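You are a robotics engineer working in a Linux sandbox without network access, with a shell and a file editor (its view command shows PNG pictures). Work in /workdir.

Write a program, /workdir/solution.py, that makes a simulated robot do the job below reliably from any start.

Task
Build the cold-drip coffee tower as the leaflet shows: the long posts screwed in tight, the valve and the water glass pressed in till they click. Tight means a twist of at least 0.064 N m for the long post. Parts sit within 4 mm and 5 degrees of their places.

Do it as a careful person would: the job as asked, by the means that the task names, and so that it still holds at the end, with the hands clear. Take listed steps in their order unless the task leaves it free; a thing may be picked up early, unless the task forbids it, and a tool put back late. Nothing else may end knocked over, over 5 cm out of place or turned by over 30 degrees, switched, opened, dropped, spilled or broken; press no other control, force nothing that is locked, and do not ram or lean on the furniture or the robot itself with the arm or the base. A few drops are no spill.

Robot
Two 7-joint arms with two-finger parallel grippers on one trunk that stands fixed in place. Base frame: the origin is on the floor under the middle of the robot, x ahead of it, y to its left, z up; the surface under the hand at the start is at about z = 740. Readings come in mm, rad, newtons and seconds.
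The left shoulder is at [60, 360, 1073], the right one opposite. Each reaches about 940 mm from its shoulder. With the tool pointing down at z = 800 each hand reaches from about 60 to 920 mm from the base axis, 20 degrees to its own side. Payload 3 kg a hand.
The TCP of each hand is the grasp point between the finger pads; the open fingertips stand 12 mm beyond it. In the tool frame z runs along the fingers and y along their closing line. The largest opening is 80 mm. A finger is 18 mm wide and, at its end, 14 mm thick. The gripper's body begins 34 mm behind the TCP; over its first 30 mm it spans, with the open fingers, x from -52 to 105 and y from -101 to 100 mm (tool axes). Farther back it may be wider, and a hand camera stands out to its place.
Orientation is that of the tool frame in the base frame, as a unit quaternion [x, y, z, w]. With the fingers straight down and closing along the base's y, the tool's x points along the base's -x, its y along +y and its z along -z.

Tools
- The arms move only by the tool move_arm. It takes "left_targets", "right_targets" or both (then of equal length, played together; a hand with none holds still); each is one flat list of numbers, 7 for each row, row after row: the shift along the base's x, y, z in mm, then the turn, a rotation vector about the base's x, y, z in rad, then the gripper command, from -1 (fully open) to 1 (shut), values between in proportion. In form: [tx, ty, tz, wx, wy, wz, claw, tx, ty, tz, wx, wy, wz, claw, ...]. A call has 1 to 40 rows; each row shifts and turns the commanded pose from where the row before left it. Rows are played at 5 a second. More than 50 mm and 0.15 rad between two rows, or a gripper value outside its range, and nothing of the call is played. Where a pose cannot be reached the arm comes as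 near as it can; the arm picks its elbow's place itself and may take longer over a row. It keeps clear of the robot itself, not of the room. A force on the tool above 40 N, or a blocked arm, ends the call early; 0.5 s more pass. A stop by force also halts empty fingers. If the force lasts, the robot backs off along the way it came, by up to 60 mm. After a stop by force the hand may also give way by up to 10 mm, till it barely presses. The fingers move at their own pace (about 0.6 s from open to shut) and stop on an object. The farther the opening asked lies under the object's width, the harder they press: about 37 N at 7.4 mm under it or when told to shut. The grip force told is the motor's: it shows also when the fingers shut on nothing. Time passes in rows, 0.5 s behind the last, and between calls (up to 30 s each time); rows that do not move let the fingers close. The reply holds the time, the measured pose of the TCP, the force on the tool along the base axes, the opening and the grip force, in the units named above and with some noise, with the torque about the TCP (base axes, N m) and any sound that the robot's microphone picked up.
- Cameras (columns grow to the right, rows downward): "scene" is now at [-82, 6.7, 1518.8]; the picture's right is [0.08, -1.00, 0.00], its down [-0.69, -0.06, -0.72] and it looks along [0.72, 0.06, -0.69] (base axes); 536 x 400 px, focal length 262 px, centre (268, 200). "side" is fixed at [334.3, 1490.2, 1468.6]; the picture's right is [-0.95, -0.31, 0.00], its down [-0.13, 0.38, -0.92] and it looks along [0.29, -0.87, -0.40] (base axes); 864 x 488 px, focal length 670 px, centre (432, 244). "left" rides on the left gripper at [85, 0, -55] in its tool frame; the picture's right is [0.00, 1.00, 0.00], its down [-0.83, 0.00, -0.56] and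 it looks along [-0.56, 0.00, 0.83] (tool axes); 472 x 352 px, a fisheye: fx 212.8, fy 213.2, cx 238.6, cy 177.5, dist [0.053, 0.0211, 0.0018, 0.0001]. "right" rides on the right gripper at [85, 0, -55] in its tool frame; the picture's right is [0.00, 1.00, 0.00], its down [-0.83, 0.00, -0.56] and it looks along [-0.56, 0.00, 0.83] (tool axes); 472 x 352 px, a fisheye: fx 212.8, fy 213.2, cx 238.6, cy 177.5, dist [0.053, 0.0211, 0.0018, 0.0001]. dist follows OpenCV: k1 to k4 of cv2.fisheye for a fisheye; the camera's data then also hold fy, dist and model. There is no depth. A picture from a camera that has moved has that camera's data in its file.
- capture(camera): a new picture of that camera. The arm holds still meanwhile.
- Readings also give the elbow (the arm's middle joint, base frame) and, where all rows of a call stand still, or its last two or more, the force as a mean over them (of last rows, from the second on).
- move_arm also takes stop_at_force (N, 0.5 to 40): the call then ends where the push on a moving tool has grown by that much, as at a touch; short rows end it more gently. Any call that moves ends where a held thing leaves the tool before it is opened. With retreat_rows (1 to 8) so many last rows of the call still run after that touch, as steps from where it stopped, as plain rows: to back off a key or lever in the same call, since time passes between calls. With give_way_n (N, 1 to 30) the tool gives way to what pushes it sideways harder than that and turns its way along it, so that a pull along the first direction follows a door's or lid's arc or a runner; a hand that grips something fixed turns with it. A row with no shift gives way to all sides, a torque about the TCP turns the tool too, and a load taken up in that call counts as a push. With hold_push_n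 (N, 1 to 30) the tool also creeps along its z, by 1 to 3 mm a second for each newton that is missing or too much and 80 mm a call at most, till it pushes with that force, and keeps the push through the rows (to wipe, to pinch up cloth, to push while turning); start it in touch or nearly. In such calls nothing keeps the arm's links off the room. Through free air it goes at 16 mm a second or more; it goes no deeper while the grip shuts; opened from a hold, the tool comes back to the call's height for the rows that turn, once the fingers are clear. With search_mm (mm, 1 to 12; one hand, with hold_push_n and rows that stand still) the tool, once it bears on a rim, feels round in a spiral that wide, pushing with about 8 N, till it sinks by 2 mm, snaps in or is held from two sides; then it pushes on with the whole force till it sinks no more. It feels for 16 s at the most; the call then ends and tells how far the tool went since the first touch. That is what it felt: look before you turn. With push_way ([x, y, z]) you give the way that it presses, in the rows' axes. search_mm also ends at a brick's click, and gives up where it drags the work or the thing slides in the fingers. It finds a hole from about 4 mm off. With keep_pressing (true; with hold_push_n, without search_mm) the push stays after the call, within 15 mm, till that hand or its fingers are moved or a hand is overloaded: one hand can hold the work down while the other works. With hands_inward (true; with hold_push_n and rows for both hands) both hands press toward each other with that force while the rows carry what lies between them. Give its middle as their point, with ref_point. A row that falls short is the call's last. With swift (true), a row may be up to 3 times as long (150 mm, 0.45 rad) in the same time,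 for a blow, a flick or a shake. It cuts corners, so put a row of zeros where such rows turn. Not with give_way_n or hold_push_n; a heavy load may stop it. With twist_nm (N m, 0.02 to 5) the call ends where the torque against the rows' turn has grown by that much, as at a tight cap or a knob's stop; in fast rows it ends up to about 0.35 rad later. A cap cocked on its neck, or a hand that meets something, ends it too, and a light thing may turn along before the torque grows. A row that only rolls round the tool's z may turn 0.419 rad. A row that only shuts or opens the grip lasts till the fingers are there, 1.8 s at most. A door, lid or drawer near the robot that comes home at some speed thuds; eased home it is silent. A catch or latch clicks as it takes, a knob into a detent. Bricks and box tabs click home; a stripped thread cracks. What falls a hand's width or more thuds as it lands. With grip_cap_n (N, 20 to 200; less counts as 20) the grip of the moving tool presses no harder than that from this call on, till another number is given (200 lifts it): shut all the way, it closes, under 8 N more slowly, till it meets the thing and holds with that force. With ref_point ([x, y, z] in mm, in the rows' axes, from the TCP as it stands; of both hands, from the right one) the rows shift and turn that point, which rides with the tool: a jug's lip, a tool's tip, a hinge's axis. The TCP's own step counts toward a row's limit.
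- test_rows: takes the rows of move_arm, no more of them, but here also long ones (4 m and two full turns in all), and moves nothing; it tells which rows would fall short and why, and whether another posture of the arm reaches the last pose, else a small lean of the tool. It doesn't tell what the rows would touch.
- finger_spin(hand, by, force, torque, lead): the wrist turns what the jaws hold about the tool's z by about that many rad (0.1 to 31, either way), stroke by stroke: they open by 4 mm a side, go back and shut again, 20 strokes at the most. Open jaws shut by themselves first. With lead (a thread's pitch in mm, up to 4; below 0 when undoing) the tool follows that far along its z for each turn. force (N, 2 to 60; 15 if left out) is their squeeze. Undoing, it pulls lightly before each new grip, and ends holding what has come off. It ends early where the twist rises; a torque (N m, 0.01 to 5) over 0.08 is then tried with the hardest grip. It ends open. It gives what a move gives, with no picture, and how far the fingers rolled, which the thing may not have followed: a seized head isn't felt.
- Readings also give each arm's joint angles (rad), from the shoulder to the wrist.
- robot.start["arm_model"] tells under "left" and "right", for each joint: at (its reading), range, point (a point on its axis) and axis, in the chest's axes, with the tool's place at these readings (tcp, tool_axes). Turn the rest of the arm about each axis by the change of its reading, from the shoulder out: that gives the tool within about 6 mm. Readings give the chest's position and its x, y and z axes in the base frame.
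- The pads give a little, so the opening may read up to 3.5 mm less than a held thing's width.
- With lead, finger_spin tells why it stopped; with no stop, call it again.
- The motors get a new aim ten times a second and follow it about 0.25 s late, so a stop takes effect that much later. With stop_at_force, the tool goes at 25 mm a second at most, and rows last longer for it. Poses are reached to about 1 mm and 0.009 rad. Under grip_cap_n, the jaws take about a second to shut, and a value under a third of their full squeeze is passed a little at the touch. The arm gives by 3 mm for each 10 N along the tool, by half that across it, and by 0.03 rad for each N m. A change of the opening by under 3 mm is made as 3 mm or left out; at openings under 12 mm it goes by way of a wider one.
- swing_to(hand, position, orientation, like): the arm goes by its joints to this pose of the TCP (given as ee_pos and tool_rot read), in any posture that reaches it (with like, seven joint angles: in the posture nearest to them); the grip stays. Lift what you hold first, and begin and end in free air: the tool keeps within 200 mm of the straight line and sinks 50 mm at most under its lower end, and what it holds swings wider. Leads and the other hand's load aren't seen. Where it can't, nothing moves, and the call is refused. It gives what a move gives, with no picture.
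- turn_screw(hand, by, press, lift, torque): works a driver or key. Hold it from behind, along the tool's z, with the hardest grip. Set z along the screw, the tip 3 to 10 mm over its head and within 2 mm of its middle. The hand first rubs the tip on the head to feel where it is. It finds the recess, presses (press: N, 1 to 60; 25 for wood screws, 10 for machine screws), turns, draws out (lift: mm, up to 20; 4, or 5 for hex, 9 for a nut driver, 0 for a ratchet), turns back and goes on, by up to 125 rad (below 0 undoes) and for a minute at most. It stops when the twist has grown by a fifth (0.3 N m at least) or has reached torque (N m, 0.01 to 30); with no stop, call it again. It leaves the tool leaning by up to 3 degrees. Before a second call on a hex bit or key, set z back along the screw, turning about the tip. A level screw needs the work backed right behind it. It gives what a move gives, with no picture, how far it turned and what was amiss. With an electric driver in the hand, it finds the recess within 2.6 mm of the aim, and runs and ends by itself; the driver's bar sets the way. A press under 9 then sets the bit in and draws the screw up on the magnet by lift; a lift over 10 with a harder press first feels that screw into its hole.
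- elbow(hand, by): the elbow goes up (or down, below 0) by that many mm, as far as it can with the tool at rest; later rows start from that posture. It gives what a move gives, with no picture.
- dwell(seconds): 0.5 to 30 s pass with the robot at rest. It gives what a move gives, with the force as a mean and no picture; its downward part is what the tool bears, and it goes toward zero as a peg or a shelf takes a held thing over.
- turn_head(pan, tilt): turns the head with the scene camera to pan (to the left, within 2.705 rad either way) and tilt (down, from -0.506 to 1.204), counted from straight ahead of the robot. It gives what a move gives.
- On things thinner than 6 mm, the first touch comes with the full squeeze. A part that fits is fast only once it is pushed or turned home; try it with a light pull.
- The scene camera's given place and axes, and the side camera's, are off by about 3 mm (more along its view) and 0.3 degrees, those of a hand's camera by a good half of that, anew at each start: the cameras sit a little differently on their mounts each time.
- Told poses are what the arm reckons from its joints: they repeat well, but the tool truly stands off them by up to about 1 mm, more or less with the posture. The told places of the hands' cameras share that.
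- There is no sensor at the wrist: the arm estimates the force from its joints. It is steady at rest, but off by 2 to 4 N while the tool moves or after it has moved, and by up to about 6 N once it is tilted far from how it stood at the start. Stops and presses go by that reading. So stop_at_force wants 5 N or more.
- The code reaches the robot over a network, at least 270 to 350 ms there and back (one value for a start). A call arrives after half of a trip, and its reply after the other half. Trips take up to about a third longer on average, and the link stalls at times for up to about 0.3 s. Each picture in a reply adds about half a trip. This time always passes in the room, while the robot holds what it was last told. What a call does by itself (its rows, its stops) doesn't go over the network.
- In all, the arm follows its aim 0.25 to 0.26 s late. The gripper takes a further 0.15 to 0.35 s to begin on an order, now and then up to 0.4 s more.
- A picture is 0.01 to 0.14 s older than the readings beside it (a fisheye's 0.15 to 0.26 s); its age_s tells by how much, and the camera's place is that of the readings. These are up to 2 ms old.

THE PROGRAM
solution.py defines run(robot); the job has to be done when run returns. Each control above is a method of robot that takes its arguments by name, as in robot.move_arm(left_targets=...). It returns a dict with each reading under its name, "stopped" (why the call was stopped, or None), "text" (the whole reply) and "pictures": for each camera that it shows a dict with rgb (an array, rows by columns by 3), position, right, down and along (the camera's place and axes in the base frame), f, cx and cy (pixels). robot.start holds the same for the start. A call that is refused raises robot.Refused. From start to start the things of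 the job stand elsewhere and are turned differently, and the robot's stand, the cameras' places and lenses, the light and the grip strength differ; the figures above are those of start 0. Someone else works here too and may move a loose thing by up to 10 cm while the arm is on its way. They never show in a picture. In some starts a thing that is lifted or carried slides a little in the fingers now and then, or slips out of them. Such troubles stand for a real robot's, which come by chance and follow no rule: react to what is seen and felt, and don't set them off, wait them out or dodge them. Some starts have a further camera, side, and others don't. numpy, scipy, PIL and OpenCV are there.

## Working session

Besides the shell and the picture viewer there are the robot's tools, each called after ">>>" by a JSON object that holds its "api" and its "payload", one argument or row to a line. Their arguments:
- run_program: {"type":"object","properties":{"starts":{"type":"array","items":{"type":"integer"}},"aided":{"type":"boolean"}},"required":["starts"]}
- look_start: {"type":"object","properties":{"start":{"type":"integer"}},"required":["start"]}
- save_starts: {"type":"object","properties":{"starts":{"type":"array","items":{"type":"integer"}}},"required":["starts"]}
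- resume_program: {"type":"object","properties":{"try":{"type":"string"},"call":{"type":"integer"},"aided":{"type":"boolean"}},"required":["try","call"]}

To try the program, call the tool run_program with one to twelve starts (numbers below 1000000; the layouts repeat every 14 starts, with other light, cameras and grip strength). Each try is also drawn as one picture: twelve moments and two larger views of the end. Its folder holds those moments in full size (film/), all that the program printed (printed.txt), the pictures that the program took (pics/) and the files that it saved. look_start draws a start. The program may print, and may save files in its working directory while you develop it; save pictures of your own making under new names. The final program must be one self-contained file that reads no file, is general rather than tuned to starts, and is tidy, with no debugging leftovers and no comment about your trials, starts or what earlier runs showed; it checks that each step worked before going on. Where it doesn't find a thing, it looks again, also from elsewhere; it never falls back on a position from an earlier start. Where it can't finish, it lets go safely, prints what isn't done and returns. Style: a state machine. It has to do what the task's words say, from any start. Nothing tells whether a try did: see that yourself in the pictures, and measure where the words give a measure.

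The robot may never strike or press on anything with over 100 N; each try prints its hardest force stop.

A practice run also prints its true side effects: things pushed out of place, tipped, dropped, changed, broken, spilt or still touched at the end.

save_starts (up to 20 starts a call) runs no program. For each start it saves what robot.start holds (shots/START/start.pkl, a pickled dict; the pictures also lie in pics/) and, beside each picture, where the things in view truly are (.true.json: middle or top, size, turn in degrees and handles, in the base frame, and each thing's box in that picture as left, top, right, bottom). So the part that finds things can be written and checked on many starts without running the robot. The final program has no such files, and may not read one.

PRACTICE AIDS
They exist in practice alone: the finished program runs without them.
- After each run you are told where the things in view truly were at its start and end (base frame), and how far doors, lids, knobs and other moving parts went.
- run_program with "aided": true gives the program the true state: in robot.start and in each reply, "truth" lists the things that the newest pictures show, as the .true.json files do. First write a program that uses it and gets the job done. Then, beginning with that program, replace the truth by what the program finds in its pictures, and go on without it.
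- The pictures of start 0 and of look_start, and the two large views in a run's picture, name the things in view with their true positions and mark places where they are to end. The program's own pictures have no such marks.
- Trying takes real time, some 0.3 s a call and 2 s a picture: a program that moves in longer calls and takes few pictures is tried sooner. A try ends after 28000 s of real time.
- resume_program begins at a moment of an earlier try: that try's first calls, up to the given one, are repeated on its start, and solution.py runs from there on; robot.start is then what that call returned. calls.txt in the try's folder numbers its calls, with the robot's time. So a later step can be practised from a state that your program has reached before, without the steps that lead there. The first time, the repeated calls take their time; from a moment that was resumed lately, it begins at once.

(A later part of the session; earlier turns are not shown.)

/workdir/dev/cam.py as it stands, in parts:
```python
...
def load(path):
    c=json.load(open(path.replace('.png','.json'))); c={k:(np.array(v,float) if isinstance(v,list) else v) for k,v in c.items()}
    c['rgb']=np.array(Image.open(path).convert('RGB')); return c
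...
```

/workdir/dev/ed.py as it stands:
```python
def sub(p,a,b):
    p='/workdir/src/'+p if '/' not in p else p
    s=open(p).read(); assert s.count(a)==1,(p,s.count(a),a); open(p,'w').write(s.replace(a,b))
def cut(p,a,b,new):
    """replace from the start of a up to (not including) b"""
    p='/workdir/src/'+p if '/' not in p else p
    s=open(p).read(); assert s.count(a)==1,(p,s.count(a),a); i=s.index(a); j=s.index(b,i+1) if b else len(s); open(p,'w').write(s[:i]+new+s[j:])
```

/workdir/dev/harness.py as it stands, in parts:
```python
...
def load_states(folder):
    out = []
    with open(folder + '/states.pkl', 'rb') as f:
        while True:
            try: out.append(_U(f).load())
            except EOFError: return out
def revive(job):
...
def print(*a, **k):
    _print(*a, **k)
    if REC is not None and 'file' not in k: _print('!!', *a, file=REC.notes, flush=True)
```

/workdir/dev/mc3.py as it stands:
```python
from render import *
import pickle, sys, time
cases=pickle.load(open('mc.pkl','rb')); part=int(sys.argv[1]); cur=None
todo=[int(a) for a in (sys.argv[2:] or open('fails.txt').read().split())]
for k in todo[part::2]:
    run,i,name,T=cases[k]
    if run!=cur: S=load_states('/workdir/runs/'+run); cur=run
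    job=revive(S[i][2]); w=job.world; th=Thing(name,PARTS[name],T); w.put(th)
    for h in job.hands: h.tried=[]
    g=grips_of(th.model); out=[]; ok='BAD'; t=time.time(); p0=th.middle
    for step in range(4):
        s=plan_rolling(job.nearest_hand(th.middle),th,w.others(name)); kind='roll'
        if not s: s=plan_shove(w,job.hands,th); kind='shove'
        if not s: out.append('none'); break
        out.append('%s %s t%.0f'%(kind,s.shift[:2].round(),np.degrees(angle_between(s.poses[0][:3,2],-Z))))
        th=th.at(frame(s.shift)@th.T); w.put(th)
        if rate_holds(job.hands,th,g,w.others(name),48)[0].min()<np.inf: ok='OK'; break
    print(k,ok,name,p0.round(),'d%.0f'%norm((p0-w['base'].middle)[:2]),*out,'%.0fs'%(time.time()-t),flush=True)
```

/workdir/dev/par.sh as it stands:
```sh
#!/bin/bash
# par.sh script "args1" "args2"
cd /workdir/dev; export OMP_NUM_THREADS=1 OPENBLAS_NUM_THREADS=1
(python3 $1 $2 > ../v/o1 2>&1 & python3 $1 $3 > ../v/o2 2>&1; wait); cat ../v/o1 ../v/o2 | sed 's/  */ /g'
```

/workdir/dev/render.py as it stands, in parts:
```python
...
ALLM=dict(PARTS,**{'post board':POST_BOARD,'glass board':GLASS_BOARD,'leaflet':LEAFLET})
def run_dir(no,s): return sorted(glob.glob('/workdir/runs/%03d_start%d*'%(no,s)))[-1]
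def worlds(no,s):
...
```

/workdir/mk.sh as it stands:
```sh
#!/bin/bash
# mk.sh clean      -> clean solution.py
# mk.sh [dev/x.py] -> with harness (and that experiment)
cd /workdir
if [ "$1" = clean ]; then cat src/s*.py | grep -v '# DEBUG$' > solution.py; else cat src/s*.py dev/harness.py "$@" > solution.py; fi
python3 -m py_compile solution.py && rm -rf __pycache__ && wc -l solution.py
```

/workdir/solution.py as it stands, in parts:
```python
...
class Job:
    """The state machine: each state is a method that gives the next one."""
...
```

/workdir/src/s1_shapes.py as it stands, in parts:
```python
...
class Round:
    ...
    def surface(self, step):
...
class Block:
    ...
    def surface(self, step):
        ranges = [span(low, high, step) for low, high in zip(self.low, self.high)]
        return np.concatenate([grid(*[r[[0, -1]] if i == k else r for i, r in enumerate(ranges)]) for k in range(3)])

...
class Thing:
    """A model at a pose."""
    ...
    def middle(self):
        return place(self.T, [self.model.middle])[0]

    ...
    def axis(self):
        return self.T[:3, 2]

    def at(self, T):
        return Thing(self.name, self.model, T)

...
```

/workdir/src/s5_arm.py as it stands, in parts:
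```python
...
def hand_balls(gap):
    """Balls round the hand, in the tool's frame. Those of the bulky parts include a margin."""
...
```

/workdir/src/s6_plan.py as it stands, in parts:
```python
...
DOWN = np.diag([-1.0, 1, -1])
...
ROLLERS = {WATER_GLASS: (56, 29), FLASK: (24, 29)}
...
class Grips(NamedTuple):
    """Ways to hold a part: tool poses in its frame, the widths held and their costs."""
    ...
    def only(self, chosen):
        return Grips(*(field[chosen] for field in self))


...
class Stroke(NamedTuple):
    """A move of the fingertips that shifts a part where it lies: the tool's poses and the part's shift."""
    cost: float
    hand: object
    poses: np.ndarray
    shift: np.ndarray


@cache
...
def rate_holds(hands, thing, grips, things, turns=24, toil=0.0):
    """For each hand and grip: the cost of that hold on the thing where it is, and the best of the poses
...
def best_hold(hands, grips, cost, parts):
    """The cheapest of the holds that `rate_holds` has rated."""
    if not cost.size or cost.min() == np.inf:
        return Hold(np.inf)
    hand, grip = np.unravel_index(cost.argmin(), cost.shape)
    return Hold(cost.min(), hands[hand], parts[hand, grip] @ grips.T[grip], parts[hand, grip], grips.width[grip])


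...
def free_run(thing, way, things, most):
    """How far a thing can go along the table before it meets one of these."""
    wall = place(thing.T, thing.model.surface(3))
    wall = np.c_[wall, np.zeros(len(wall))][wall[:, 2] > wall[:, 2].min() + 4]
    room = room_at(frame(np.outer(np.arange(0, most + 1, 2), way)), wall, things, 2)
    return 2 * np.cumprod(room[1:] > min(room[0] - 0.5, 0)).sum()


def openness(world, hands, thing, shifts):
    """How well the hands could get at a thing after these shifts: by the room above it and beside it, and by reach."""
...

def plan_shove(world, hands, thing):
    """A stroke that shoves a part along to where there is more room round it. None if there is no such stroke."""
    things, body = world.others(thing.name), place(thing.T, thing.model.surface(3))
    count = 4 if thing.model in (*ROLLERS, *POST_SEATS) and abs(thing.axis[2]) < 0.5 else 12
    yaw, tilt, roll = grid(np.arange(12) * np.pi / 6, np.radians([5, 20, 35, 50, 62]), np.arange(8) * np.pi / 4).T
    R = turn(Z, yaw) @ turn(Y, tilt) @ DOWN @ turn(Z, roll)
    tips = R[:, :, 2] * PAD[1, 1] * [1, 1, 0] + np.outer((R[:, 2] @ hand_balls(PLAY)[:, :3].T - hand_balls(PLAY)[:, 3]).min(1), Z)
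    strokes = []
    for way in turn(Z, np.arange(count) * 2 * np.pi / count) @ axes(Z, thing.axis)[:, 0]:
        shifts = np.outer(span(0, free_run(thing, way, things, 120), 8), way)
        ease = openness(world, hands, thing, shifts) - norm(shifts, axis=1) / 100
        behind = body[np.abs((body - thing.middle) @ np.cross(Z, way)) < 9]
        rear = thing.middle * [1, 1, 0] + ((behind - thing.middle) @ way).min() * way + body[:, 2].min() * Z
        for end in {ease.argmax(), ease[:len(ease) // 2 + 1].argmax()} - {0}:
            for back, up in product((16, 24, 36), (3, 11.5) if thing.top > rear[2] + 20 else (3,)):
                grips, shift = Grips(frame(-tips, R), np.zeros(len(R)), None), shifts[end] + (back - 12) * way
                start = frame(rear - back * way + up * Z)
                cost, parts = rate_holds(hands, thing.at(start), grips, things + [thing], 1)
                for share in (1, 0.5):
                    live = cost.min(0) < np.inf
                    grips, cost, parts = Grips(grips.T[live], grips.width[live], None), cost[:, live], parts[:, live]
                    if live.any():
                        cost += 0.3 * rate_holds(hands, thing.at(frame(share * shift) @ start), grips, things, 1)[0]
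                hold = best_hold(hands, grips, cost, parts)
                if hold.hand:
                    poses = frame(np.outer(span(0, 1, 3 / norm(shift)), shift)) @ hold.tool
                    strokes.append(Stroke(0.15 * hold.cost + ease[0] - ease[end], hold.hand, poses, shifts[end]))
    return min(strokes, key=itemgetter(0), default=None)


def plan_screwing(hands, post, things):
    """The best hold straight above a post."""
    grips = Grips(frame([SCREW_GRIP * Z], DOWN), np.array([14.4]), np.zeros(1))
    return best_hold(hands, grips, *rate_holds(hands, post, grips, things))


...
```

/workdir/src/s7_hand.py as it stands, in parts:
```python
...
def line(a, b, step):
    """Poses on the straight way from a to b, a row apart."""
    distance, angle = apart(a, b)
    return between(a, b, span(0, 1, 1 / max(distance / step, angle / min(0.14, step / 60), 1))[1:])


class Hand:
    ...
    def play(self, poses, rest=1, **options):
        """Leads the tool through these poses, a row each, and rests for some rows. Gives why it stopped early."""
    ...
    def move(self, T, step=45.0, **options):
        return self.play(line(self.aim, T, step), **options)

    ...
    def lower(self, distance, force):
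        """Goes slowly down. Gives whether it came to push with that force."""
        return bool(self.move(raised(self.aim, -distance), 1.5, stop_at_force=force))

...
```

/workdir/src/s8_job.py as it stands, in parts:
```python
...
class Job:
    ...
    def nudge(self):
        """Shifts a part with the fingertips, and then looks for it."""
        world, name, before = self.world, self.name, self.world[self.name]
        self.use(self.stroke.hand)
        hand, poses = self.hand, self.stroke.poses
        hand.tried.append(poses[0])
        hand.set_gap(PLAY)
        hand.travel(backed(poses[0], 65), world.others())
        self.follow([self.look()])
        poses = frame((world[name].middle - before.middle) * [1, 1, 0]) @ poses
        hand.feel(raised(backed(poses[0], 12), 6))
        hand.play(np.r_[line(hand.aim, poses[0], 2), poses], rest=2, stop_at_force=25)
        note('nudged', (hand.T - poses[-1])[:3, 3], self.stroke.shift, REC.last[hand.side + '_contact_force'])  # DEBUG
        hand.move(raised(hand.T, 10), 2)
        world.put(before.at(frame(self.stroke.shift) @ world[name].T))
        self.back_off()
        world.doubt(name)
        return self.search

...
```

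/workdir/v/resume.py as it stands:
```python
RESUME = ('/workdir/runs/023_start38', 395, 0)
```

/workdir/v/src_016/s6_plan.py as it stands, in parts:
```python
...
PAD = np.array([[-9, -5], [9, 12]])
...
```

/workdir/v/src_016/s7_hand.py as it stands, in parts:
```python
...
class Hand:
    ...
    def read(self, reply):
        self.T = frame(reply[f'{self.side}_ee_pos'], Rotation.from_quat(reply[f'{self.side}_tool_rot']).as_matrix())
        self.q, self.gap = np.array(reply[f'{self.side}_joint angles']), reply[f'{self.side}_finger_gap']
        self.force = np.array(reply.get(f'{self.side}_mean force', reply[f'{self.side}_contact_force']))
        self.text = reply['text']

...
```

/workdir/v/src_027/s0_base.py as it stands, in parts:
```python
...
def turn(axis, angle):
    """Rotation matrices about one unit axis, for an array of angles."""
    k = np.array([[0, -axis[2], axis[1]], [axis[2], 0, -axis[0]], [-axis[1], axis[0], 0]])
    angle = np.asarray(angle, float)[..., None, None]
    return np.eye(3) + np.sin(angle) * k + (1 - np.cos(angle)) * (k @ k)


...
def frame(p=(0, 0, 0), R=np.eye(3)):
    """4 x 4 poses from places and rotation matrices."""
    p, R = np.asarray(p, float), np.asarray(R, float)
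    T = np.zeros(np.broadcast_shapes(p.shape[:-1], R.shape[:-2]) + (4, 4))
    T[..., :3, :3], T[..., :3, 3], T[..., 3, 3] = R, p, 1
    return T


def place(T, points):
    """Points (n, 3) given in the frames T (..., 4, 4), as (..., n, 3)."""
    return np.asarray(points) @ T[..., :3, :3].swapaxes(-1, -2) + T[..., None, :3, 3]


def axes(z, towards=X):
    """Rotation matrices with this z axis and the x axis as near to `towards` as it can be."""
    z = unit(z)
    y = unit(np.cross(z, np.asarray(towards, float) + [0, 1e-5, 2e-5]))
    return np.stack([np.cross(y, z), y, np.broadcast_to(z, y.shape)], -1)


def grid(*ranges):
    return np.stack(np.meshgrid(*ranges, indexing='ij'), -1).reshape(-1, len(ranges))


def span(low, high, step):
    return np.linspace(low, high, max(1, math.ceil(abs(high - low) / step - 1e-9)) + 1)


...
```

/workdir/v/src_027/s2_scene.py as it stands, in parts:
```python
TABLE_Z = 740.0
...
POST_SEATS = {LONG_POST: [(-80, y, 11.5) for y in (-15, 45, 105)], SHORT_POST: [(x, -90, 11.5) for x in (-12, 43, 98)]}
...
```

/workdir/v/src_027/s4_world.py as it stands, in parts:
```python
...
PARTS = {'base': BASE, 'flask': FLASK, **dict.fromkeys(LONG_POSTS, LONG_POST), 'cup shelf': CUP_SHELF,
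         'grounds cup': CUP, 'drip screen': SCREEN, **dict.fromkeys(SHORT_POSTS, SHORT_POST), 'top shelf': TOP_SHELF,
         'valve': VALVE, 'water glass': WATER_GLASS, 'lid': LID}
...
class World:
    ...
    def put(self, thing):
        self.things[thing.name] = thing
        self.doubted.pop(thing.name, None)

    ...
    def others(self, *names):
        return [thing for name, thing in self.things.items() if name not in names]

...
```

```bash
cd /workdir/dev; grep BAD mc3.txt | awk '{print $1}' | tr '\n' ' ' > bad.txt; cat > mc4.py <<'EOF'
from render import *
import pickle, sys, time
cases=pickle.load(open('mc.pkl','rb')); part=int(sys.argv[1]); cur=None
yaw, tilt, roll = grid(np.arange(24) * np.pi / 12, np.radians(np.arange(0,72,8)), np.arange(16) * np.pi / 8).T
R = turn(Z, yaw) @ turn(Y, tilt) @ DOWN @ turn(Z, roll); b=hand_balls(0)
P=place(frame(R=R),b[:,:3]); low=(P[...,2]-b[:,3]).argmin(1); tips=P[np.arange(len(R)),low]-np.outer(b[low,3],Z)
for k in [int(a) for a in open('bad.txt').read().split()][part::2]:
    run,i,name,T=cases[k]
    if run!=cur: S=load_states('/workdir/runs/'+run); cur=run
    job=revive(S[i][2]); w=job.world; th=Thing(name,PARTS[name],T); w.put(th)
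    for h in job.hands: h.tried=[]
    out=[]; g=Grips(frame(-tips,R),np.zeros(len(R)),None)
    for s in (-0.6,0,0.6):
        p=th.middle+s*th.model.radius*th.axis*[1,1,0]; p[2]=th.top
        c=rate_holds(job.hands,th.at(frame(p)),g,w.others(name),1)[0].min(0); out.append((c<np.inf).sum())
    print(k,name,th.middle.round(),'rel',(th.middle-w['base'].middle)[:2].round(),th.axis[:2].round(1),*out,flush=True)
EOF
timeout 560 ./par.sh mc4.py 0 1 | sort -n
```

```text
20 short post 1 [749. 288. 748.] rel [ 46. 178.] [-1. -0.] 964 1059 1308
21 short post 2 [750. 186. 748.] rel [46. 76.] [ 0.9 -0.4] 21 15 11
31 water glass [806. 69. 769.] rel [103. -39.] [ 0.8 -0.6] 0 0 0
52 drip screen [ 622. -267. 763.] rel [ -97. -349.] [0.9 0.3] 720 1284 704
54 short post 1 [633. 146. 748.] rel [-86. 65.] [0.4 0.9] 64 81 165
59 short post 2 [737. 226. 748.] rel [ 17. 145.] [ 1. -0.1] 455 312 188
67 water glass [ 954. -120. 769.] rel [ 236. -200.] [-0.3 -0.9] 0 0 7
76 long post 1 [733. 173. 748.] rel [ -8. 102.] [1. 0.1] 1666 42 214
91 short post 1 [790. 173. 748.] rel [ 51. 102.] [1. 0.2] 3 8 11
92 short post 1 [836. 204. 758.] rel [ 97. 133.] [1. 0.] 122 105 11
93 short post 2 [832. 157. 748.] rel [93. 86.] [0.8 0.6] 4 2 2
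95 short post 2 [846. 137. 748.] rel [106. 66.] [-0.9 0.5] 0 1 2
96 short post 3 [935. 204. 758.] rel [196. 133.] [1. 0.2] 13 2 0
97 short post 3 [868. 207. 758.] rel [129. 136.] [0.9 0.5] 98 117 66
98 short post 3 [881. 88. 748.] rel [141. 17.] [0.7 0.7] 0 0 0
114 long post 2 [612. 419. 748.] rel [-122. 296.] [-0.1 1. ] 3077 2779 2028
126 short post 1 [776. 214. 748.] rel [43. 90.] [ 0.8 -0.6] 4 1 0
130 short post 2 [784. 237. 748.] rel [ 50. 114.] [ 0.9 -0.5] 125 37 14
132 short post 3 [907. 179. 748.] rel [173. 55.] [-1. 0.3] 0 0 2
133 short post 3 [813. 268. 748.] rel [ 78. 144.] [1. 0.1] 381 549 626
134 short post 3 [833. 178. 748.] rel [99. 55.] [-0.9 0.4] 1 3 8
139 water glass [936. -18. 769.] rel [ 203. -143.] [-0.9 -0.5] 0 0 3
141 lid [890. 153. 755.] rel [154. 30.] [0. 0.] 0 0 0
143 lid [904. 189. 755.] rel [169. 66.] [0. 0.] 0 0 0
155 long post 3 [752. 172. 748.] rel [ 25. 110.] [-1. 0.2] 141 30 140
166 short post 2 [755. 150. 748.] rel [29. 90.] [-0.8 0.6] 0 0 12
167 short post 2 [819. 142. 748.] rel [92. 81.] [ 0.9 -0.4] 0 0 0
168 short post 3 [836. 178. 748.] rel [110. 117.] [-0.7 -0.8] 131 52 26
184 long post 1 [594. 360. 748.] rel [-138. 282.] [-0.1 -1. ] 842 1727 2594
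190 long post 3 [727. 489. 758.] rel [ -7. 407.] [-0.9 -0.5] 1369 1605 2871
200 short post 1 [729. 191. 748.] rel [ -4. 110.] [-0.7 -0.7] 48 25 14
201 short post 2 [790. 191. 748.] rel [ 57. 111.] [0.8 0.6] 2 18 33
203 short post 2 [828. 161. 748.] rel [95. 81.] [ 0.7 -0.8] 6 2 2
204 short post 3 [830. 151. 748.] rel [98. 70.] [ 0.9 -0.5] 20 9 1
205 short post 3 [859. 142. 748.] rel [127. 61.] [1. 0.1] 5 1 0
234 short post 1 [787. 175. 748.] rel [59. 94.] [-0.9 0.4] 6 4 10
235 short post 1 [773. 188. 748.] rel [ 45. 107.] [ 1. -0.2] 22 9 11
236 short post 1 [713. 215. 748.] rel [-15. 134.] [-1. 0.2] 47 57 18
238 short post 2 [748. 189. 748.] rel [ 20. 108.] [-0.9 -0.4] 49 16 5
240 short post 3 [832. 180. 748.] rel [104. 100.] [0.7 0.7] 12 29 51
241 short post 3 [775. 205. 748.] rel [ 47. 124.] [-1. -0.] 103 90 82
242 short post 3 [938. 140. 748.] rel [210. 60.] [0.8 0.6] 0 0 0
249 lid [856. 216. 757.] rel [126. 136.] [0.6 0.1] 148 161 152
269 drip screen [ 717. -105. 753.] rel [ 13. -91.] [-0.9 0.2] 43 37 30
292 long post 1 [727. 343. 758.] rel [-10. 237.] [-1. -0.] 152 386 704
307 short post 1 [769. 256. 758.] rel [ 32. 150.] [-1. 0.1] 60 180 390
309 short post 2 [748. 210. 748.] rel [ 12. 103.] [0.9 0.4] 8 26 43
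310 short post 2 [789. 200. 748.] rel [52. 93.] [-1. -0.2] 13 5 1
312 short post 3 [869. 151. 748.] rel [132. 45.] [-1. 0.] 0 0 1
313 short post 3 [833. 187. 748.] rel [96. 80.] [-0.2 1. ] 1 23 78
314 short post 3 [839. 172. 748.] rel [102. 65.] [0.2 1. ] 0 9 37
318 water glass [893. 84. 769.] rel [155. -21.] [-0.6 0.8] 0 0 0
320 water glass [874. 74. 769.] rel [136. -30.] [0.3 0.9] 0 0 0
346 short post 2 [830. 102. 748.] rel [125. 97.] [1. 0.3] 20 10 11
350 short post 3 [882. 82. 748.] rel [177. 76.] [-0.3 -1. ] 3 0 0
378 short post 1 [692. 221. 748.] rel [-49. 120.] [ 1. -0.1] 498 217 83
384 short post 3 [852. 198. 748.] rel [111. 96.] [-0.8 0.6] 2 8 52
386 short post 3 [863. 239. 758.] rel [122. 137.] [-0.5 -0.9] 238 139 57
390 water glass [826. 3. 769.] rel [ 84. -99.] [1. 0.] 21 13 5
456 short post 3 [851. 128. 748.] rel [133. 66.] [-0.7 0.7] 1 12 50
```

```bash
cd /workdir; ./py - <<'EOF'
from ed import *
cut('s6_plan.py','def plan_shove(world, hands, thing):','def plan_screwing(','''def plan_sliding(world, hands, thing):
    """A stroke that takes a part to where there is more room round it: a shove from behind, or a drag with the
    fingertips pressed on its top. None if there is no such stroke."""
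    things, body = world.others(thing.name), place(thing.T, thing.model.surface(3))
    rolls, along = thing.model in (*ROLLERS, *POST_SEATS) and abs(thing.axis[2]) < 0.5, axes(Z, thing.axis)[:, 0]
    yaw, tilt, roll = grid(np.arange(24) * np.pi / 12, np.radians(span(8, 68, 12)), np.arange(12) * np.pi / 6).T
    R = turn(Z, yaw) @ turn(Y, tilt) @ DOWN @ turn(Z, roll)
    corners = place(frame(R=R), grid(PAD[:, 0], [-18, 18], PAD[1:, 1]))
    heights = np.sort(corners[..., 2])
    shares = np.exp((heights[:, :1] - corners[..., 2]) / 3)
    tips = np.c_[np.einsum('ij,ijk->ik', shares / shares.sum(1, keepdims=True), corners[..., :2]), heights[:, 0]]
    unsteady = (heights[:, 1] - heights[:, 0]) / 2 + 6 * rolls * np.abs(R[:, :, 2] @ np.cross(Z, along))

    def touches(spot, obstacles, grips):
        cost, parts = rate_holds(hands, thing.at(frame(spot)), grips, obstacles, 1)
        live = cost.min(0, initial=np.inf) < np.inf
        return grips.only(live), cost[:, live], parts[:, live]

    grips, tops, strokes = Grips(frame(-tips, R), np.zeros(len(R)), unsteady), [], []
    for spot in thing.middle + np.outer([-0.55, 0, 0.55], thing.model.radius * thing.axis * [1, 1, 0]):
        top = np.r_[spot[:2], body[norm((body - spot)[:, :2], axis=1) < 4, 2].max(initial=TABLE_Z) + 5]
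        tops.append((top, 0, touches(top, things + [thing], grips)))
    for way in turn(Z, np.arange(12) * np.pi / 6) @ along:
        shifts = np.outer(span(0, free_run(thing, way, things, 110), 8), way)
        ease = openness(world, hands, thing, shifts) - norm(shifts, axis=1) / 150
        if ease.argmax() == 0 or rolls and 0.1 < abs(way @ along) < 0.9:
            continue
        behind = body[np.abs((body - thing.middle) @ np.cross(Z, way)) < 9]
        rear = np.r_[thing.middle[:2], body[:, 2].min() + 3] + ((behind - thing.middle) @ way).min() * way
        starts = tops + [(rear - (12 + gap) * way, gap, touches(rear - (12 + gap) * way, things + [thing], grips)) for gap in (2, 12)]
        for (spot, gap, (fitting, cost, parts)), end in product(starts, {ease.argmax(), ease[:len(ease) // 2 + 1].argmax()} - {0}):
            if not cost.size:
                continue
            shift = shifts[end] + gap * way
            for share in (0.5, 1):
                cost = cost + 0.3 * rate_holds(hands, thing.at(frame(spot + share * shift - 6 * Z * (not gap))), fitting, things, 1)[0]
            hold = best_hold(hands, fitting, cost + fitting.cost * (not gap), parts)
            moved = min(end, 2) if rolls and not gap and abs(way @ along) < 0.5 else end
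            if hold.hand:
                poses = frame(np.outer(span(0, 1, 3 / norm(shift)), shift)) @ hold.tool
                strokes.append(Stroke(0.05 * hold.cost + (ease[0] - ease[moved]) * (1 if gap else 0.7), hold.hand, poses, shifts[moved], not gap))
    return min(strokes, key=itemgetter(0), default=None)


''')
sub('s6_plan.py','''    shift: np.ndarray
''','''    shift: np.ndarray
    presses: bool = False
''')
sub('s8_job.py','plan_shove','plan_sliding')
sub('s8_job.py','''        hand.play(np.r_[line(hand.aim, poses[0], 2), poses], rest=2, stop_at_force=25)
''','''        hand.move(poses[0], 2, stop_at_force=25)
        if self.stroke.presses:
            hand.lower(14, 5)
        hand.play(frame((hand.aim - poses[0])[2, 3] * Z * self.stroke.presses) @ poses, rest=2, stop_at_force=25)
''')
EOF
cd dev; sed -i 's/plan_shove/plan_sliding/; s/kind=.shove./kind="drag" if s and s.presses else "shove"/; s/range(4)/range(5)/' mc3.py; (./par.sh mc3.py 0 1 > mc3.txt &) ; sleep 570;  cat ../v/o1 ../v/o2 | sort -n | cut -c1-170
```

```text
15 OK drip screen [ 647. -253.  763.] d367 drag [ 12. -62.] t8 12s
20 OK short post 1 [749. 288. 748.] d184 drag [ 0. -8.] t8 4s
21 BAD short post 2 [750. 186. 748.] d89 none 2s
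22 OK short post 2 [774. 231. 748.] d140 shove [-28.  35.] t32 3s
23 OK short post 2 [746. 219. 748.] d118 drag [73. 47.] t20 3s
30 BAD water glass [821.  22. 769.] d146 drag [-98. -51.] t44 drag [-4. -2.] t32 none 9s
31 BAD water glass [806.  69. 769.] d110 drag [ 44. -33.] t56 drag [ 25. -19.] t56 none 8s
39 OK long post 1 [712. 349. 758.] d268 drag [-85. -15.] t8 3s
47 OK long post 3 [688. 455. 758.] d376 drag [  4. 110.] t8 7s
52 BAD drip screen [ 622. -267.  763.] d362 drag [-1.  2.] t32 none 2s
54 BAD short post 1 [633. 146. 748.] d108 drag [-3. -7.] t20 drag [-15.   6.] t20 none 5s
56 OK short post 1 [666. 170. 748.] d104 drag [-54. -10.] t20 3s
59 OK short post 2 [737. 226. 748.] d145 drag [31. -2.] t20 shove [0. 7.] t20 4s
67 OK water glass [ 954. -120.  769.] d310 drag [ -35. -104.] t68 2s
76 OK long post 1 [733. 173. 748.] d102 drag [-55.  -6.] t8 3s
88 OK drip screen [ 707. -232.  763.] d304 drag [-41.  67.] t20 15s
91 BAD short post 1 [790. 173. 748.] d114 drag [8. 1.] t20 none 4s
92 BAD short post 1 [836. 204. 758.] d164 drag [  0. -15.] t8 drag [ 0. -7.] t8 drag [-8. -0.] t8 none 7s
93 BAD short post 2 [832. 157. 748.] d127 drag [5. 4.] t32 none 4s
94 OK short post 2 [834. 236. 758.] d191 drag [-18.  52.] t8 3s
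95 BAD short post 2 [846. 137. 748.] d125 none 2s
96 BAD short post 3 [935. 204. 758.] d236 drag [-54. -12.] t44 drag [-2.  8.] t32 drag [-8. -2.] t32 none 10s
97 BAD short post 3 [868. 207. 758.] d187 drag [-14.  -7.] t32 none 4s
98 BAD short post 3 [881.  88. 748.] d142 none 2s
114 BAD long post 2 [612. 419. 748.] d320 shove [  1. -12.] t8 drag [ 0. -2.] t8 drag [ 0. -2.] t8 drag [ 0. -2.] t8 drag [ 0. -2.] t8 29s
126 BAD short post 1 [776. 214. 748.] d99 none 2s
130 BAD short post 2 [784. 237. 748.] d124 shove [-18.  11.] t20 none 3s
132 OK short post 3 [907. 179. 748.] d181 drag [ 4. 14.] t32 drag [-105.   31.] t44 drag [-105.   31.] t20 8s
133 BAD short post 3 [813. 268. 748.] d164 drag [-39.  -3.] t8 none 4s
134 BAD short post 3 [833. 178. 748.] d113 drag [ 7. -3.] t44 none 4s
138 OK water glass [878.  40. 769.] d169 drag [-21. -20.] t44 3s
139 BAD water glass [936. -18. 769.] d248 none 2s
140 OK water glass [814.  52. 769.] d109 drag [  7. -36.] t32 4s
141 BAD lid [890. 153. 755.] d157 none 3s
143 OK lid [904. 189. 755.] d181 drag [-95.  55.] t56 5s
154 OK long post 3 [715. 410. 758.] d348 drag [ 13. 109.] t8 5s
155 OK long post 3 [752. 172. 748.] d113 shove [-108.   23.] t20 2s
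156 OK grounds cup [780. -28. 767.] d104 drag [-47. -62.] t44 5s
166 BAD short post 2 [755. 150. 748.] d94 none 2s
167 BAD short post 2 [819. 142. 748.] d123 none 2s
168 BAD short post 3 [836. 178. 748.] d160 shove [ 6. -5.] t20 drag [20. 24.] t32 none 7s
170 OK short post 3 [619.  98. 748.] d113 shove [ 21. 100.] t20 2s
178 OK lid [764. 166. 757.] d112 drag [-60.  38.] t32 7s
184 BAD long post 1 [594. 360. 748.] d314 shove [ 6. -1.] t8 drag [ -3. -31.] t8 shove [ 2. -0.] t8 none 20s
190 OK long post 3 [727. 489. 758.] d407 shove [-94. -58.] t8 8s
200 BAD short post 1 [729. 191. 748.] d110 drag [-6.  5.] t20 none 3s
201 BAD short post 2 [790. 191. 748.] d125 drag [-8. 11.] t20 none 4s
203 BAD short post 2 [828. 161. 748.] d124 none 2s
204 BAD short post 3 [830. 151. 748.] d120 drag [ 8. 13.] t44 drag [-66.  40.] t44 none 6s
205 BAD short post 3 [859. 142. 748.] d141 drag [-2. 15.] t44 drag [-2. 16.] t44 drag [-2. 16.] t32 drag [-2. 16.] t32 shove [-1.  8.] t32 14s
207 OK valve [715. -26. 752.] d109 drag [-101.  -44.] t32 8s
219 OK long post 1 [694. 386. 758.] d312 drag [-67.  23.] t56 3s
228 OK grounds cup [689. -30. 767.] d118 drag [-75. -43.] t20 10s
234 BAD short post 1 [787. 175. 748.] d111 drag [ 6. 14.] t20 drag [-42.  18.] t20 none 6s
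235 BAD short post 1 [773. 188. 748.] d116 shove [-16.   4.] t20 drag [ 4. 14.] t20 drag [2. 7.] t20 none 8s
236 BAD short post 1 [713. 215. 748.] d135 drag [15. -3.] t20 none 3s
238 OK short post 2 [748. 189. 748.] d110 drag [-6. 13.] t20 3s
240 OK short post 3 [832. 180. 748.] d144 drag [-4. -4.] t32 drag [-11.  12.] t32 drag [-11.  12.] t32 9s
241 BAD short post 3 [775. 205. 748.] d133 drag [-0. 16.] t20 drag [-8. -0.] t20 none 7s
242 BAD short post 3 [938. 140. 748.] d218 none 1s
243 OK valve [620.  95. 752.] d109 drag [-13. -70.] t32 7s
249 BAD lid [856. 216. 757.] d185 drag [-93. -16.] t32 drag [-7.  3.] t20 none 10s
257 OK long post 1 [662. 182. 748.] d203 drag [  2. -16.] t8 7s
262 OK long post 3 [719. 386. 758.] d398 drag [-12. 109.] t8 7s
269 BAD drip screen [ 717. -105.  753.] d92 drag [ 34. -33.] t44 none 6s
276 OK short post 3 [885. 145. 748.] d240 shove [-23. -32.] t32 shove [-50.  37.] t44 6s
279 OK valve [ 641. -105.  752.] d111 drag [-29. -26.] t32 7s
282 OK water glass [896. -91. 769.] d208 drag [ -3. -15.] t44 drag [-8.  2.] t44 drag [ -4. -15.] t44 drag [ -3. -15.] t32 drag [-15.   4.] t32 15s
292 OK long post 1 [727. 343. 758.] d237 drag [-24.  -0.] t8 3s
304 OK drip screen [648.  25. 753.] d120 shove [ 11. -38.] t32 7s
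307 OK short post 1 [769. 256. 758.] d154 drag [-60.   4.] t8 3s
309 BAD short post 2 [748. 210. 748.] d104 drag [13.  5.] t20 none 4s
310 BAD short post 2 [789. 200. 748.] d107 drag [-3. 15.] t20 drag [-8. -1.] t20 none 7s
311 OK short post 2 [795. 266. 758.] d170 shove [-60.  92.] t8 4s
312 BAD short post 3 [869. 151. 748.] d140 drag [ 1. 16.] t44 drag [ 1. 16.] t32 drag [ 1. 16.] t20 shove [ 1. 16.] t32 drag [-102.    4.] t20 15s
313 OK short post 3 [833. 187. 748.] d125 drag [-7. -2.] t20 3s
314 OK short post 3 [839. 172. 748.] d121 drag [ 3. 13.] t20 3s
315 OK valve [720. -11. 752.] d119 drag [-35. -50.] t32 8s
318 BAD water glass [893.  84. 769.] d156 none 2s
320 BAD water glass [874.  74. 769.] d139 none 3s
332 OK long post 2 [717. 175. 748.] d169 drag [ -2. -16.] t8 6s
338 OK grounds cup [627. -69. 767.] d108 drag [  7. -78.] t32 12s
346 OK short post 2 [830. 102. 748.] d158 drag [-4. 15.] t44 drag [-4. 14.] t20 drag [-4. 15.] t20 9s
350 BAD short post 3 [882.  82. 748.] d192 drag [-8.  2.] t56 drag [-15.   4.] t44 drag [ 8. 30.] t44 drag [-15.   4.] t32 drag [ 4. 14.] t32 13s
378 BAD short post 1 [692. 221. 748.] d130 drag [-1. -8.] t20 drag [-13.   1.] t8 none 7s
384 BAD short post 3 [852. 198. 748.] d146 drag [13. -9.] t32 none 4s
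386 BAD short post 3 [863. 239. 758.] d183 shove [ 7. -4.] t20 none 4s
390 OK water glass [826.   3. 769.] d130 drag [  0. -16.] t32 3s
418 OK short post 2 [753. 201. 748.] d149 shove [ 8. 21.] t20 3s
424 OK valve [654. -38. 752.] d108 drag [-43.  19.] t32 3s
456 OK short post 3 [851. 128. 748.] d149 drag [-68.  65.] t20 3s
```

```bash
cd /workdir/dev; cat > mc5.py <<'EOF'
from render import *
import pickle, sys
cases=pickle.load(open('mc.pkl','rb')); ims=[]
for k in [int(a) for a in sys.argv[1:]]:
    run,i,name,T=cases[k]
    S=load_states('/workdir/runs/'+run); job=revive(S[i][2]); w=job.world; th=Thing(name,PARTS[name],T); w.put(th)
    im=np.full((330,420,3),255,np.uint8); c=w['base'].middle
    px=lambda P:np.c_[260-(P[:,1]-c[1])*0.75,170-(P[:,0]-c[0])*0.75].astype(int)
    for t in sorted([w.table]+w.others(),key=lambda t:t.top):
        P=place(t.T,t.model.surface(3 if t is not w.table else 12)); P=P[np.argsort(P[:,2])]
        for (u,v),z in zip(px(P),P[:,2]):
            col=(0,0,255) if t.name==name else tuple(int(x) for x in cv2.applyColorMap(np.uint8([[np.clip((z-735)*1.5,0,255)]]),cv2.COLORMAP_VIRIDIS)[0,0]) if t is not w.table else (200,200,200)
            cv2.circle(im,(int(u),int(v)),1,col,-1)
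    cv2.putText(im,str(k),(5,20),0,0.7,(0,0,0),2); ims.append(im)
cv2.imwrite('a.png',np.vstack([np.hstack(ims[i:i+3]) for i in range(0,len(ims),3)]))
EOF
../py mc5.py 21 91 126 130 166 201 234 309 378
```

```text
Still running in the background as job /tmp/bash_jobs.1000/2a739a15e814 (pid 14108).
```

```bash
cd /workdir/dev; ps aux | grep python | head; free -m; cat /tmp/bash_jobs.1000/2a739a15e814/stderr | tail -3; ls -la a.png
```

```text
agent    14233  0.0  0.0   4320  2676 ?        S    17:15   0:00 grep python
               total        used        free      shared  buff/cache   available
Mem:            3984         412        3605          13         180        3571
Swap:              0           0           0
-rw-r--r-- 1 agent agent 973464 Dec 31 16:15 a.png
```

```bash
cd /workdir/dev; kill -- -$(cat /tmp/bash_jobs.1000/2a739a15e814/pid); cat > mc5.py <<'EOF'
from render import *
import pickle, sys
cases=pickle.load(open('mc.pkl','rb')); ims=[]; lut=cv2.applyColorMap(np.arange(256,dtype=np.uint8)[:,None],cv2.COLORMAP_VIRIDIS)[:,0]
for k in [int(a) for a in sys.argv[1:]]:
    run,i,name,T=cases[k]
    S=load_states('/workdir/runs/'+run); job=revive(S[i][2]); w=job.world; th=Thing(name,PARTS[name],T); w.put(th)
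    im=np.full((330,420,3),255,np.uint8); c=w['base'].middle
    for t in sorted([w.table]+w.others(),key=lambda t:t.top):
        P=place(t.T,t.model.surface(1.3 if t is not w.table else 6)); P=P[np.argsort(P[:,2])]
        u,v=(260-(P[:,1]-c[1])*0.75).astype(int),(170-(P[:,0]-c[0])*0.75).astype(int); ok=(u>=0)&(u<420)&(v>=0)&(v<330)
        im[v[ok],u[ok]]=(0,0,255) if t.name==name else (150,150,150) if t is w.table else lut[np.clip((P[ok,2]-725)*2,0,255).astype(int)]
    cv2.putText(im,str(k),(5,20),0,0.7,(0,0,0),2); ims.append(im)
cv2.imwrite('a.png',np.vstack([np.hstack(ims[i:i+3]) for i in range(0,len(ims),3)]))
EOF
timeout 200 ../py mc5.py 21 91 126 130 166 201 234 309 378 && echo done
```

```text
done
```

View /workdir/dev/a.png

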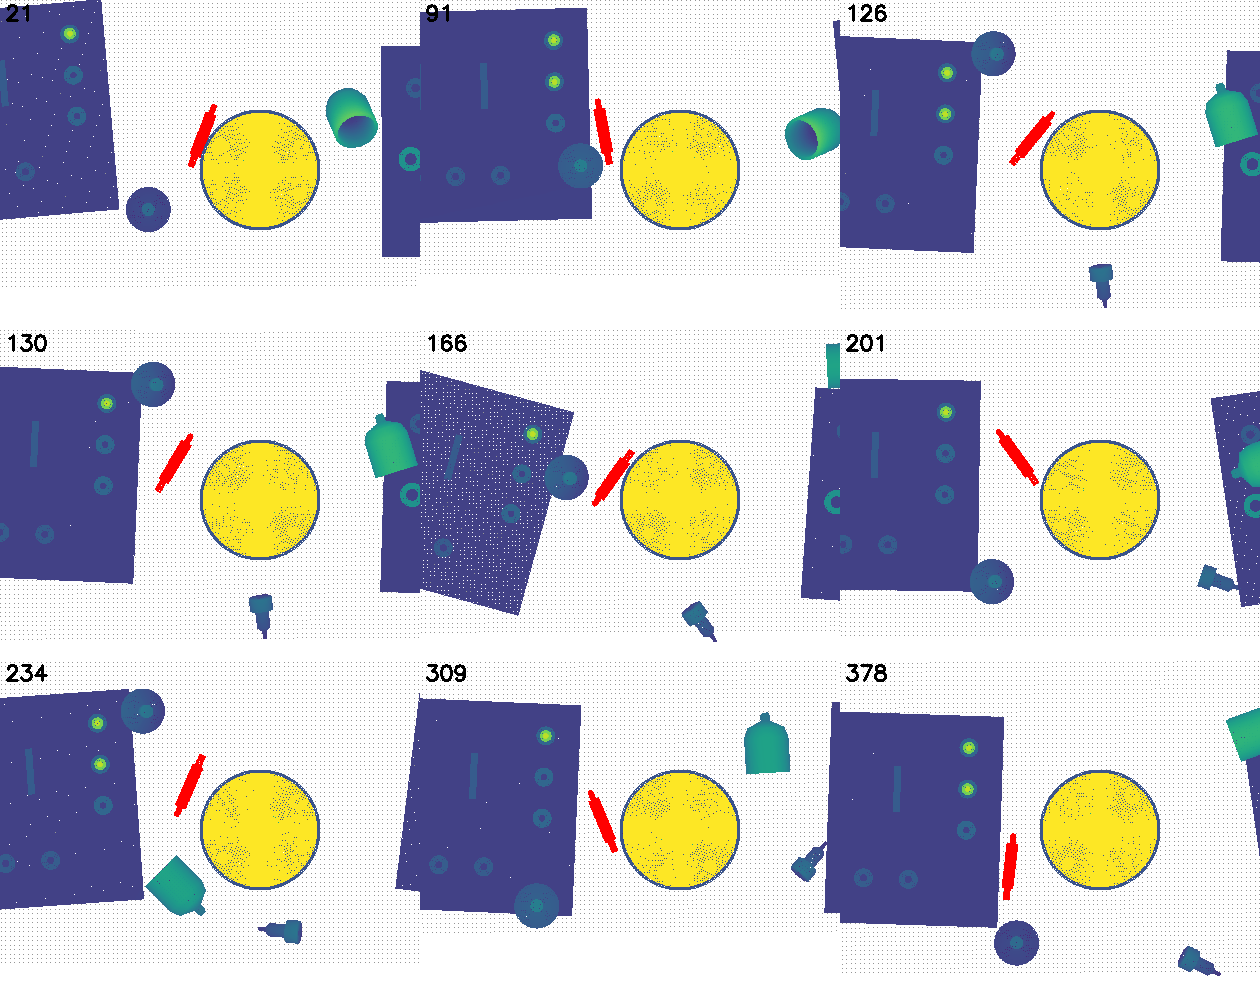

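```bash
cd /workdir; cat rs.sh; cat dev/x_drop.py; cat > dev/x_until.py <<'EOF'
def experiment(job):
    class Stop(Exception): pass
    lift = Job.lift
    def done(self):
        lift(self); raise Stop
    done.__name__ = 'lift'; Job.lift = done
    try: job.run(job.choose)
    except Stop: print('lifted')
EOF
./rs.sh 028_start75 366 0 dev/x_until.py; tail -12 solution.py
```

```text
#!/bin/bash
# rs.sh folder call [index] [experiment.py]
cd /workdir; echo "RESUME = ('/workdir/runs/$1', $2, ${3:-0})" > v/resume.py; ./mk.sh v/resume.py $4


# ---- stress test: opens the fingers on the way now and then
_travel, _play, _drop = Hand.travel, Hand.play, {'done': Counter(), 'armed': False, 'rng': None}
def _travel2(self, T, things, toll=lambda places: 0, like=None):
    if _drop['rng'] is None: _drop['rng'] = np.random.default_rng(int(REC.start['pictures']['left']['rgb'].sum()) % 100000)
    name = self.load.name if self.load else None
    if name and not _drop['done'][name]:
        _drop['done'][name] += 1
        _drop['armed'] = _drop['rng'].random() < (0.08 if name in DISCS else 0.15 if 'post' in name else 0.6)
    try: return _travel(self, T, things, toll, like)
    finally: _drop['armed'] = False
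def _play2(self, poses, rest=1, **options):
    if _drop['armed']:
        _drop['armed'] = False
        k = max(1, int(_drop['rng'].uniform(0, 0.75) * len(poses)))
        _play(self, poses[:k], rest=0); note('DROP', self.load.name, self.held.middle, np.degrees(angle_between(self.held.axis, Z)))
        self.grip(min(self.gap + 14, 80)); _play(self, self.aim[None], rest=2); self.grip(0)
        return 'dropped'
    return _play(self, poses, rest, **options)
Hand.travel, Hand.play = _travel2, _play2
2338 solution.py
def print(*a, **k):
    _print(*a, **k)
    if REC is not None and 'file' not in k: _print('!!', *a, file=REC.notes, flush=True)
RESUME = ('/workdir/runs/028_start75', 366, 0)
def experiment(job):
    class Stop(Exception): pass
    lift = Job.lift
    def done(self):
        lift(self); raise Stop
    done.__name__ = 'lift'; Job.lift = done
    try: job.run(job.choose)
    except Stop: print('lifted')
```

>>> {"api": "resume_program", "payload": {
  "try": "runs/028_start75",
  "call": 366,
  "aided": true
}}

```text
start 75: the program ran to its end; ended at 1226 s after 129 calls; force stops 0; side effects: none; picture: runs/029_start75/film.png
truly, at the start (base frame, mm): tower base middle [706.0, 3.0, 749.0], turned -67.0 degrees; cup shelf middle [800.0, 376.0, 773.0], turned -89.0 degrees; top shelf middle [805.0, -372.0, 774.0], turned -110.0 degrees; short post middle [750.0, 237.0, 795.0], turned -89.0 degrees; short post middle [805.0, 238.0, 795.0], turned -89.0 degrees; short post middle [860.0, 239.0, 795.0], turned -89.0 degrees; coffee flask middle [697.0, -160.0, 786.0], turned -97.0 degrees; grounds cup middle [687.0, -273.0, 785.0], turned -110.0 degrees; drip screen middle [643.0, -333.0, 767.0], turned -74.0 degrees;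 walnut lid middle [602.0, 164.0, 754.0], turned -115.0 degrees; long post middle [679.0, 431.0, 819.0], turned -89.0 degrees; long post middle [680.0, 371.0, 819.0], turned -89.0 degrees; long post middle [681.0, 311.0, 819.0], turned -89.0 degrees; drip valve middle [828.0, -235.0, 762.0], turned 56.0 degrees; water glass middle [897.0, -151.0, 771.0], turned -32.0 degrees; glassware board middle [770.0, -308.0, 769.0], turned -110.0 degrees
truly, at the end (base frame, mm): tower base middle [705.0, 6.0, 749.0], turned -70.0 degrees; cup shelf middle [706.0, 6.0, 881.0], turned -70.0 degrees; top shelf middle [805.0, -372.0, 774.0], turned -110.0 degrees; short post middle [736.0, 103.0, 758.0], turned -172.0 degrees; short post middle [806.0, 238.0, 795.0], turned -89.0 degrees; short post middle [861.0, 239.0, 795.0], turned -89.0 degrees; coffee flask middle [706.0, 6.0, 787.0], turned -116.0 degrees; grounds cup middle [706.0, 6.0, 867.0], turned -105.0 degrees; drip screen middle [707.0, 6.0, 901.0], turned -88.0 degrees; walnut lid middle [602.0, 164.0, 754.0], turned -115.0 degrees; long post middle [694.0, -55.0, 815.0], turned -112.0 degrees; long post middle [658.0, 46.0, 815.0], turned -110.0 degrees; long post middle [764.0, 28.0, 815.0], turned -133.0 degrees; drip valve middle [828.0, -235.0, 762.0], turned 56.0 degrees; water glass middle [897.0, -151.0, 771.0], turned -32.0 degrees
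short post 1: no hand can get at it
short post 1: no hand can get at it
short post 1: no hand can get at it
Not done: short post 1, short post 2, short post 3, top shelf, valve, water glass, lid
```

```bash
cd /workdir; cut -c1-200 runs/029_start75/notes.txt | grep -v 'TRUTH\|== found\|== choose' | head -60
```

```text
     plan short post 1 NONE seat
366 806s == nudge short post 1
     follow 0.61 [0.07 -0.48 -0.31] 0.52
     [371] move_arm: stopped in row 8 (left hand): the force on the tool changed by as much as was asked; the commanded pose now li
     nudged [-0.49 -0.26 -6.4 ] [10.97 33.99 0. ] [1.5, 0.3, 0.7]
374 844s == search short post 1
     found [[(0.68, 'short post 1', [736, 102, 760])]]
     plan short post 1 NONE seat
382 855s == nudge short post 1
     follow 0.66 [0.87 -0.55 -0.22] 0.89
     [387] move_arm: stopped in row 7 (left hand): the force on the tool changed by as much as was asked; the commanded pose now li
     nudged [-1.57 -0.43 -5.63] [11.09 33.95 0. ] [0.4, 1.2, 0.4]
390 893s == search short post 1
     found [[(0.68, 'short post 1', [736, 101, 758])]]
     plan short post 1 NONE seat
398 905s == nudge short post 1
     follow 0.67 [0.71 -0.55 -0.05] 0.35
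     [403] move_arm: stopped in row 6 (left hand): the force on the tool changed by as much as was asked; the commanded pose now li
     nudged [-0.95 0.42 -3.6 ] [11.68 35.26 0. ] [-0.6, 0.5, -0.3]
406 945s == search short post 1
     found [[(0.71, 'short post 1', [736, 101, 759])]]
     plan short post 1 NONE seat
414 957s == nudge short post 1
     follow 0.61 [0.39 -0.54 0.08] 0.32
     [419] move_arm: stopped in row 8 (left hand): the force on the tool changed by as much as was asked; the commanded pose now li
     nudged [-0.4 -1.02 -5.94] [11.53 35.31 0. ] [0.0, 1.0, -1.4]
422 997s == search short post 1
     found [[(0.69, 'short post 1', [736, 101, 759])]]
     plan short post 1 NONE seat
430 1008s == nudge short post 1
     follow 0.63 [0.95 -0.88 0.43] 0.49
     [435] move_arm: stopped in row 7 (left hand): the force on the tool changed by as much as was asked; the commanded pose now li
     nudged [-0.46 0.08 -5.28] [10.84 34.03 0. ] [-0.1, -1.0, 1.3]
438 1049s == search short post 1
     found [[(0.72, 'short post 1', [736, 102, 759])]]
     plan short post 1 NONE seat
446 1060s == nudge short post 1
     follow 0.67 [0.75 -0.41 -0.07] 0.43
     [451] move_arm: stopped in row 7 (left hand): the force on the tool changed by as much as was asked; the commanded pose now li
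     nudged [-0.83 -0.93 -4.41] [11.06 33.96 0. ] [1.0, 0.6, -0.4]
454 1100s == search short post 1
     found [[(0.71, 'short post 1', [736, 102, 759])]]
     plan short post 1 NONE seat
462 1112s == nudge short post 1
     follow 0.66 [1.3 -0.48 0.48] 0.99
     [467] move_arm: stopped in row 9 (left hand): the force on the tool changed by as much as was asked; the commanded pose now li
     nudged [-0.44 -0.8 -6.16] [11.26 33.89 0. ] [0.0, 0.6, 0.4]
470 1151s == search short post 1
     found [[(0.71, 'short post 1', [736, 102, 759])]]
     plan short post 1 NONE seat
!! short post 1: no hand can get at it
478 1163s == recover short post 1
478 1163s == search short post 1
     found [[(0.72, 'short post 1', [736, 103, 760])]]
     plan short post 1 NONE seat
!! short post 1: no hand can get at it
486 1187s == recover short post 1
486 1187s == search short post 1
     found [[(0.75, 'short post 1', [736, 103, 759])]]
     plan short post 1 NONE seat
```

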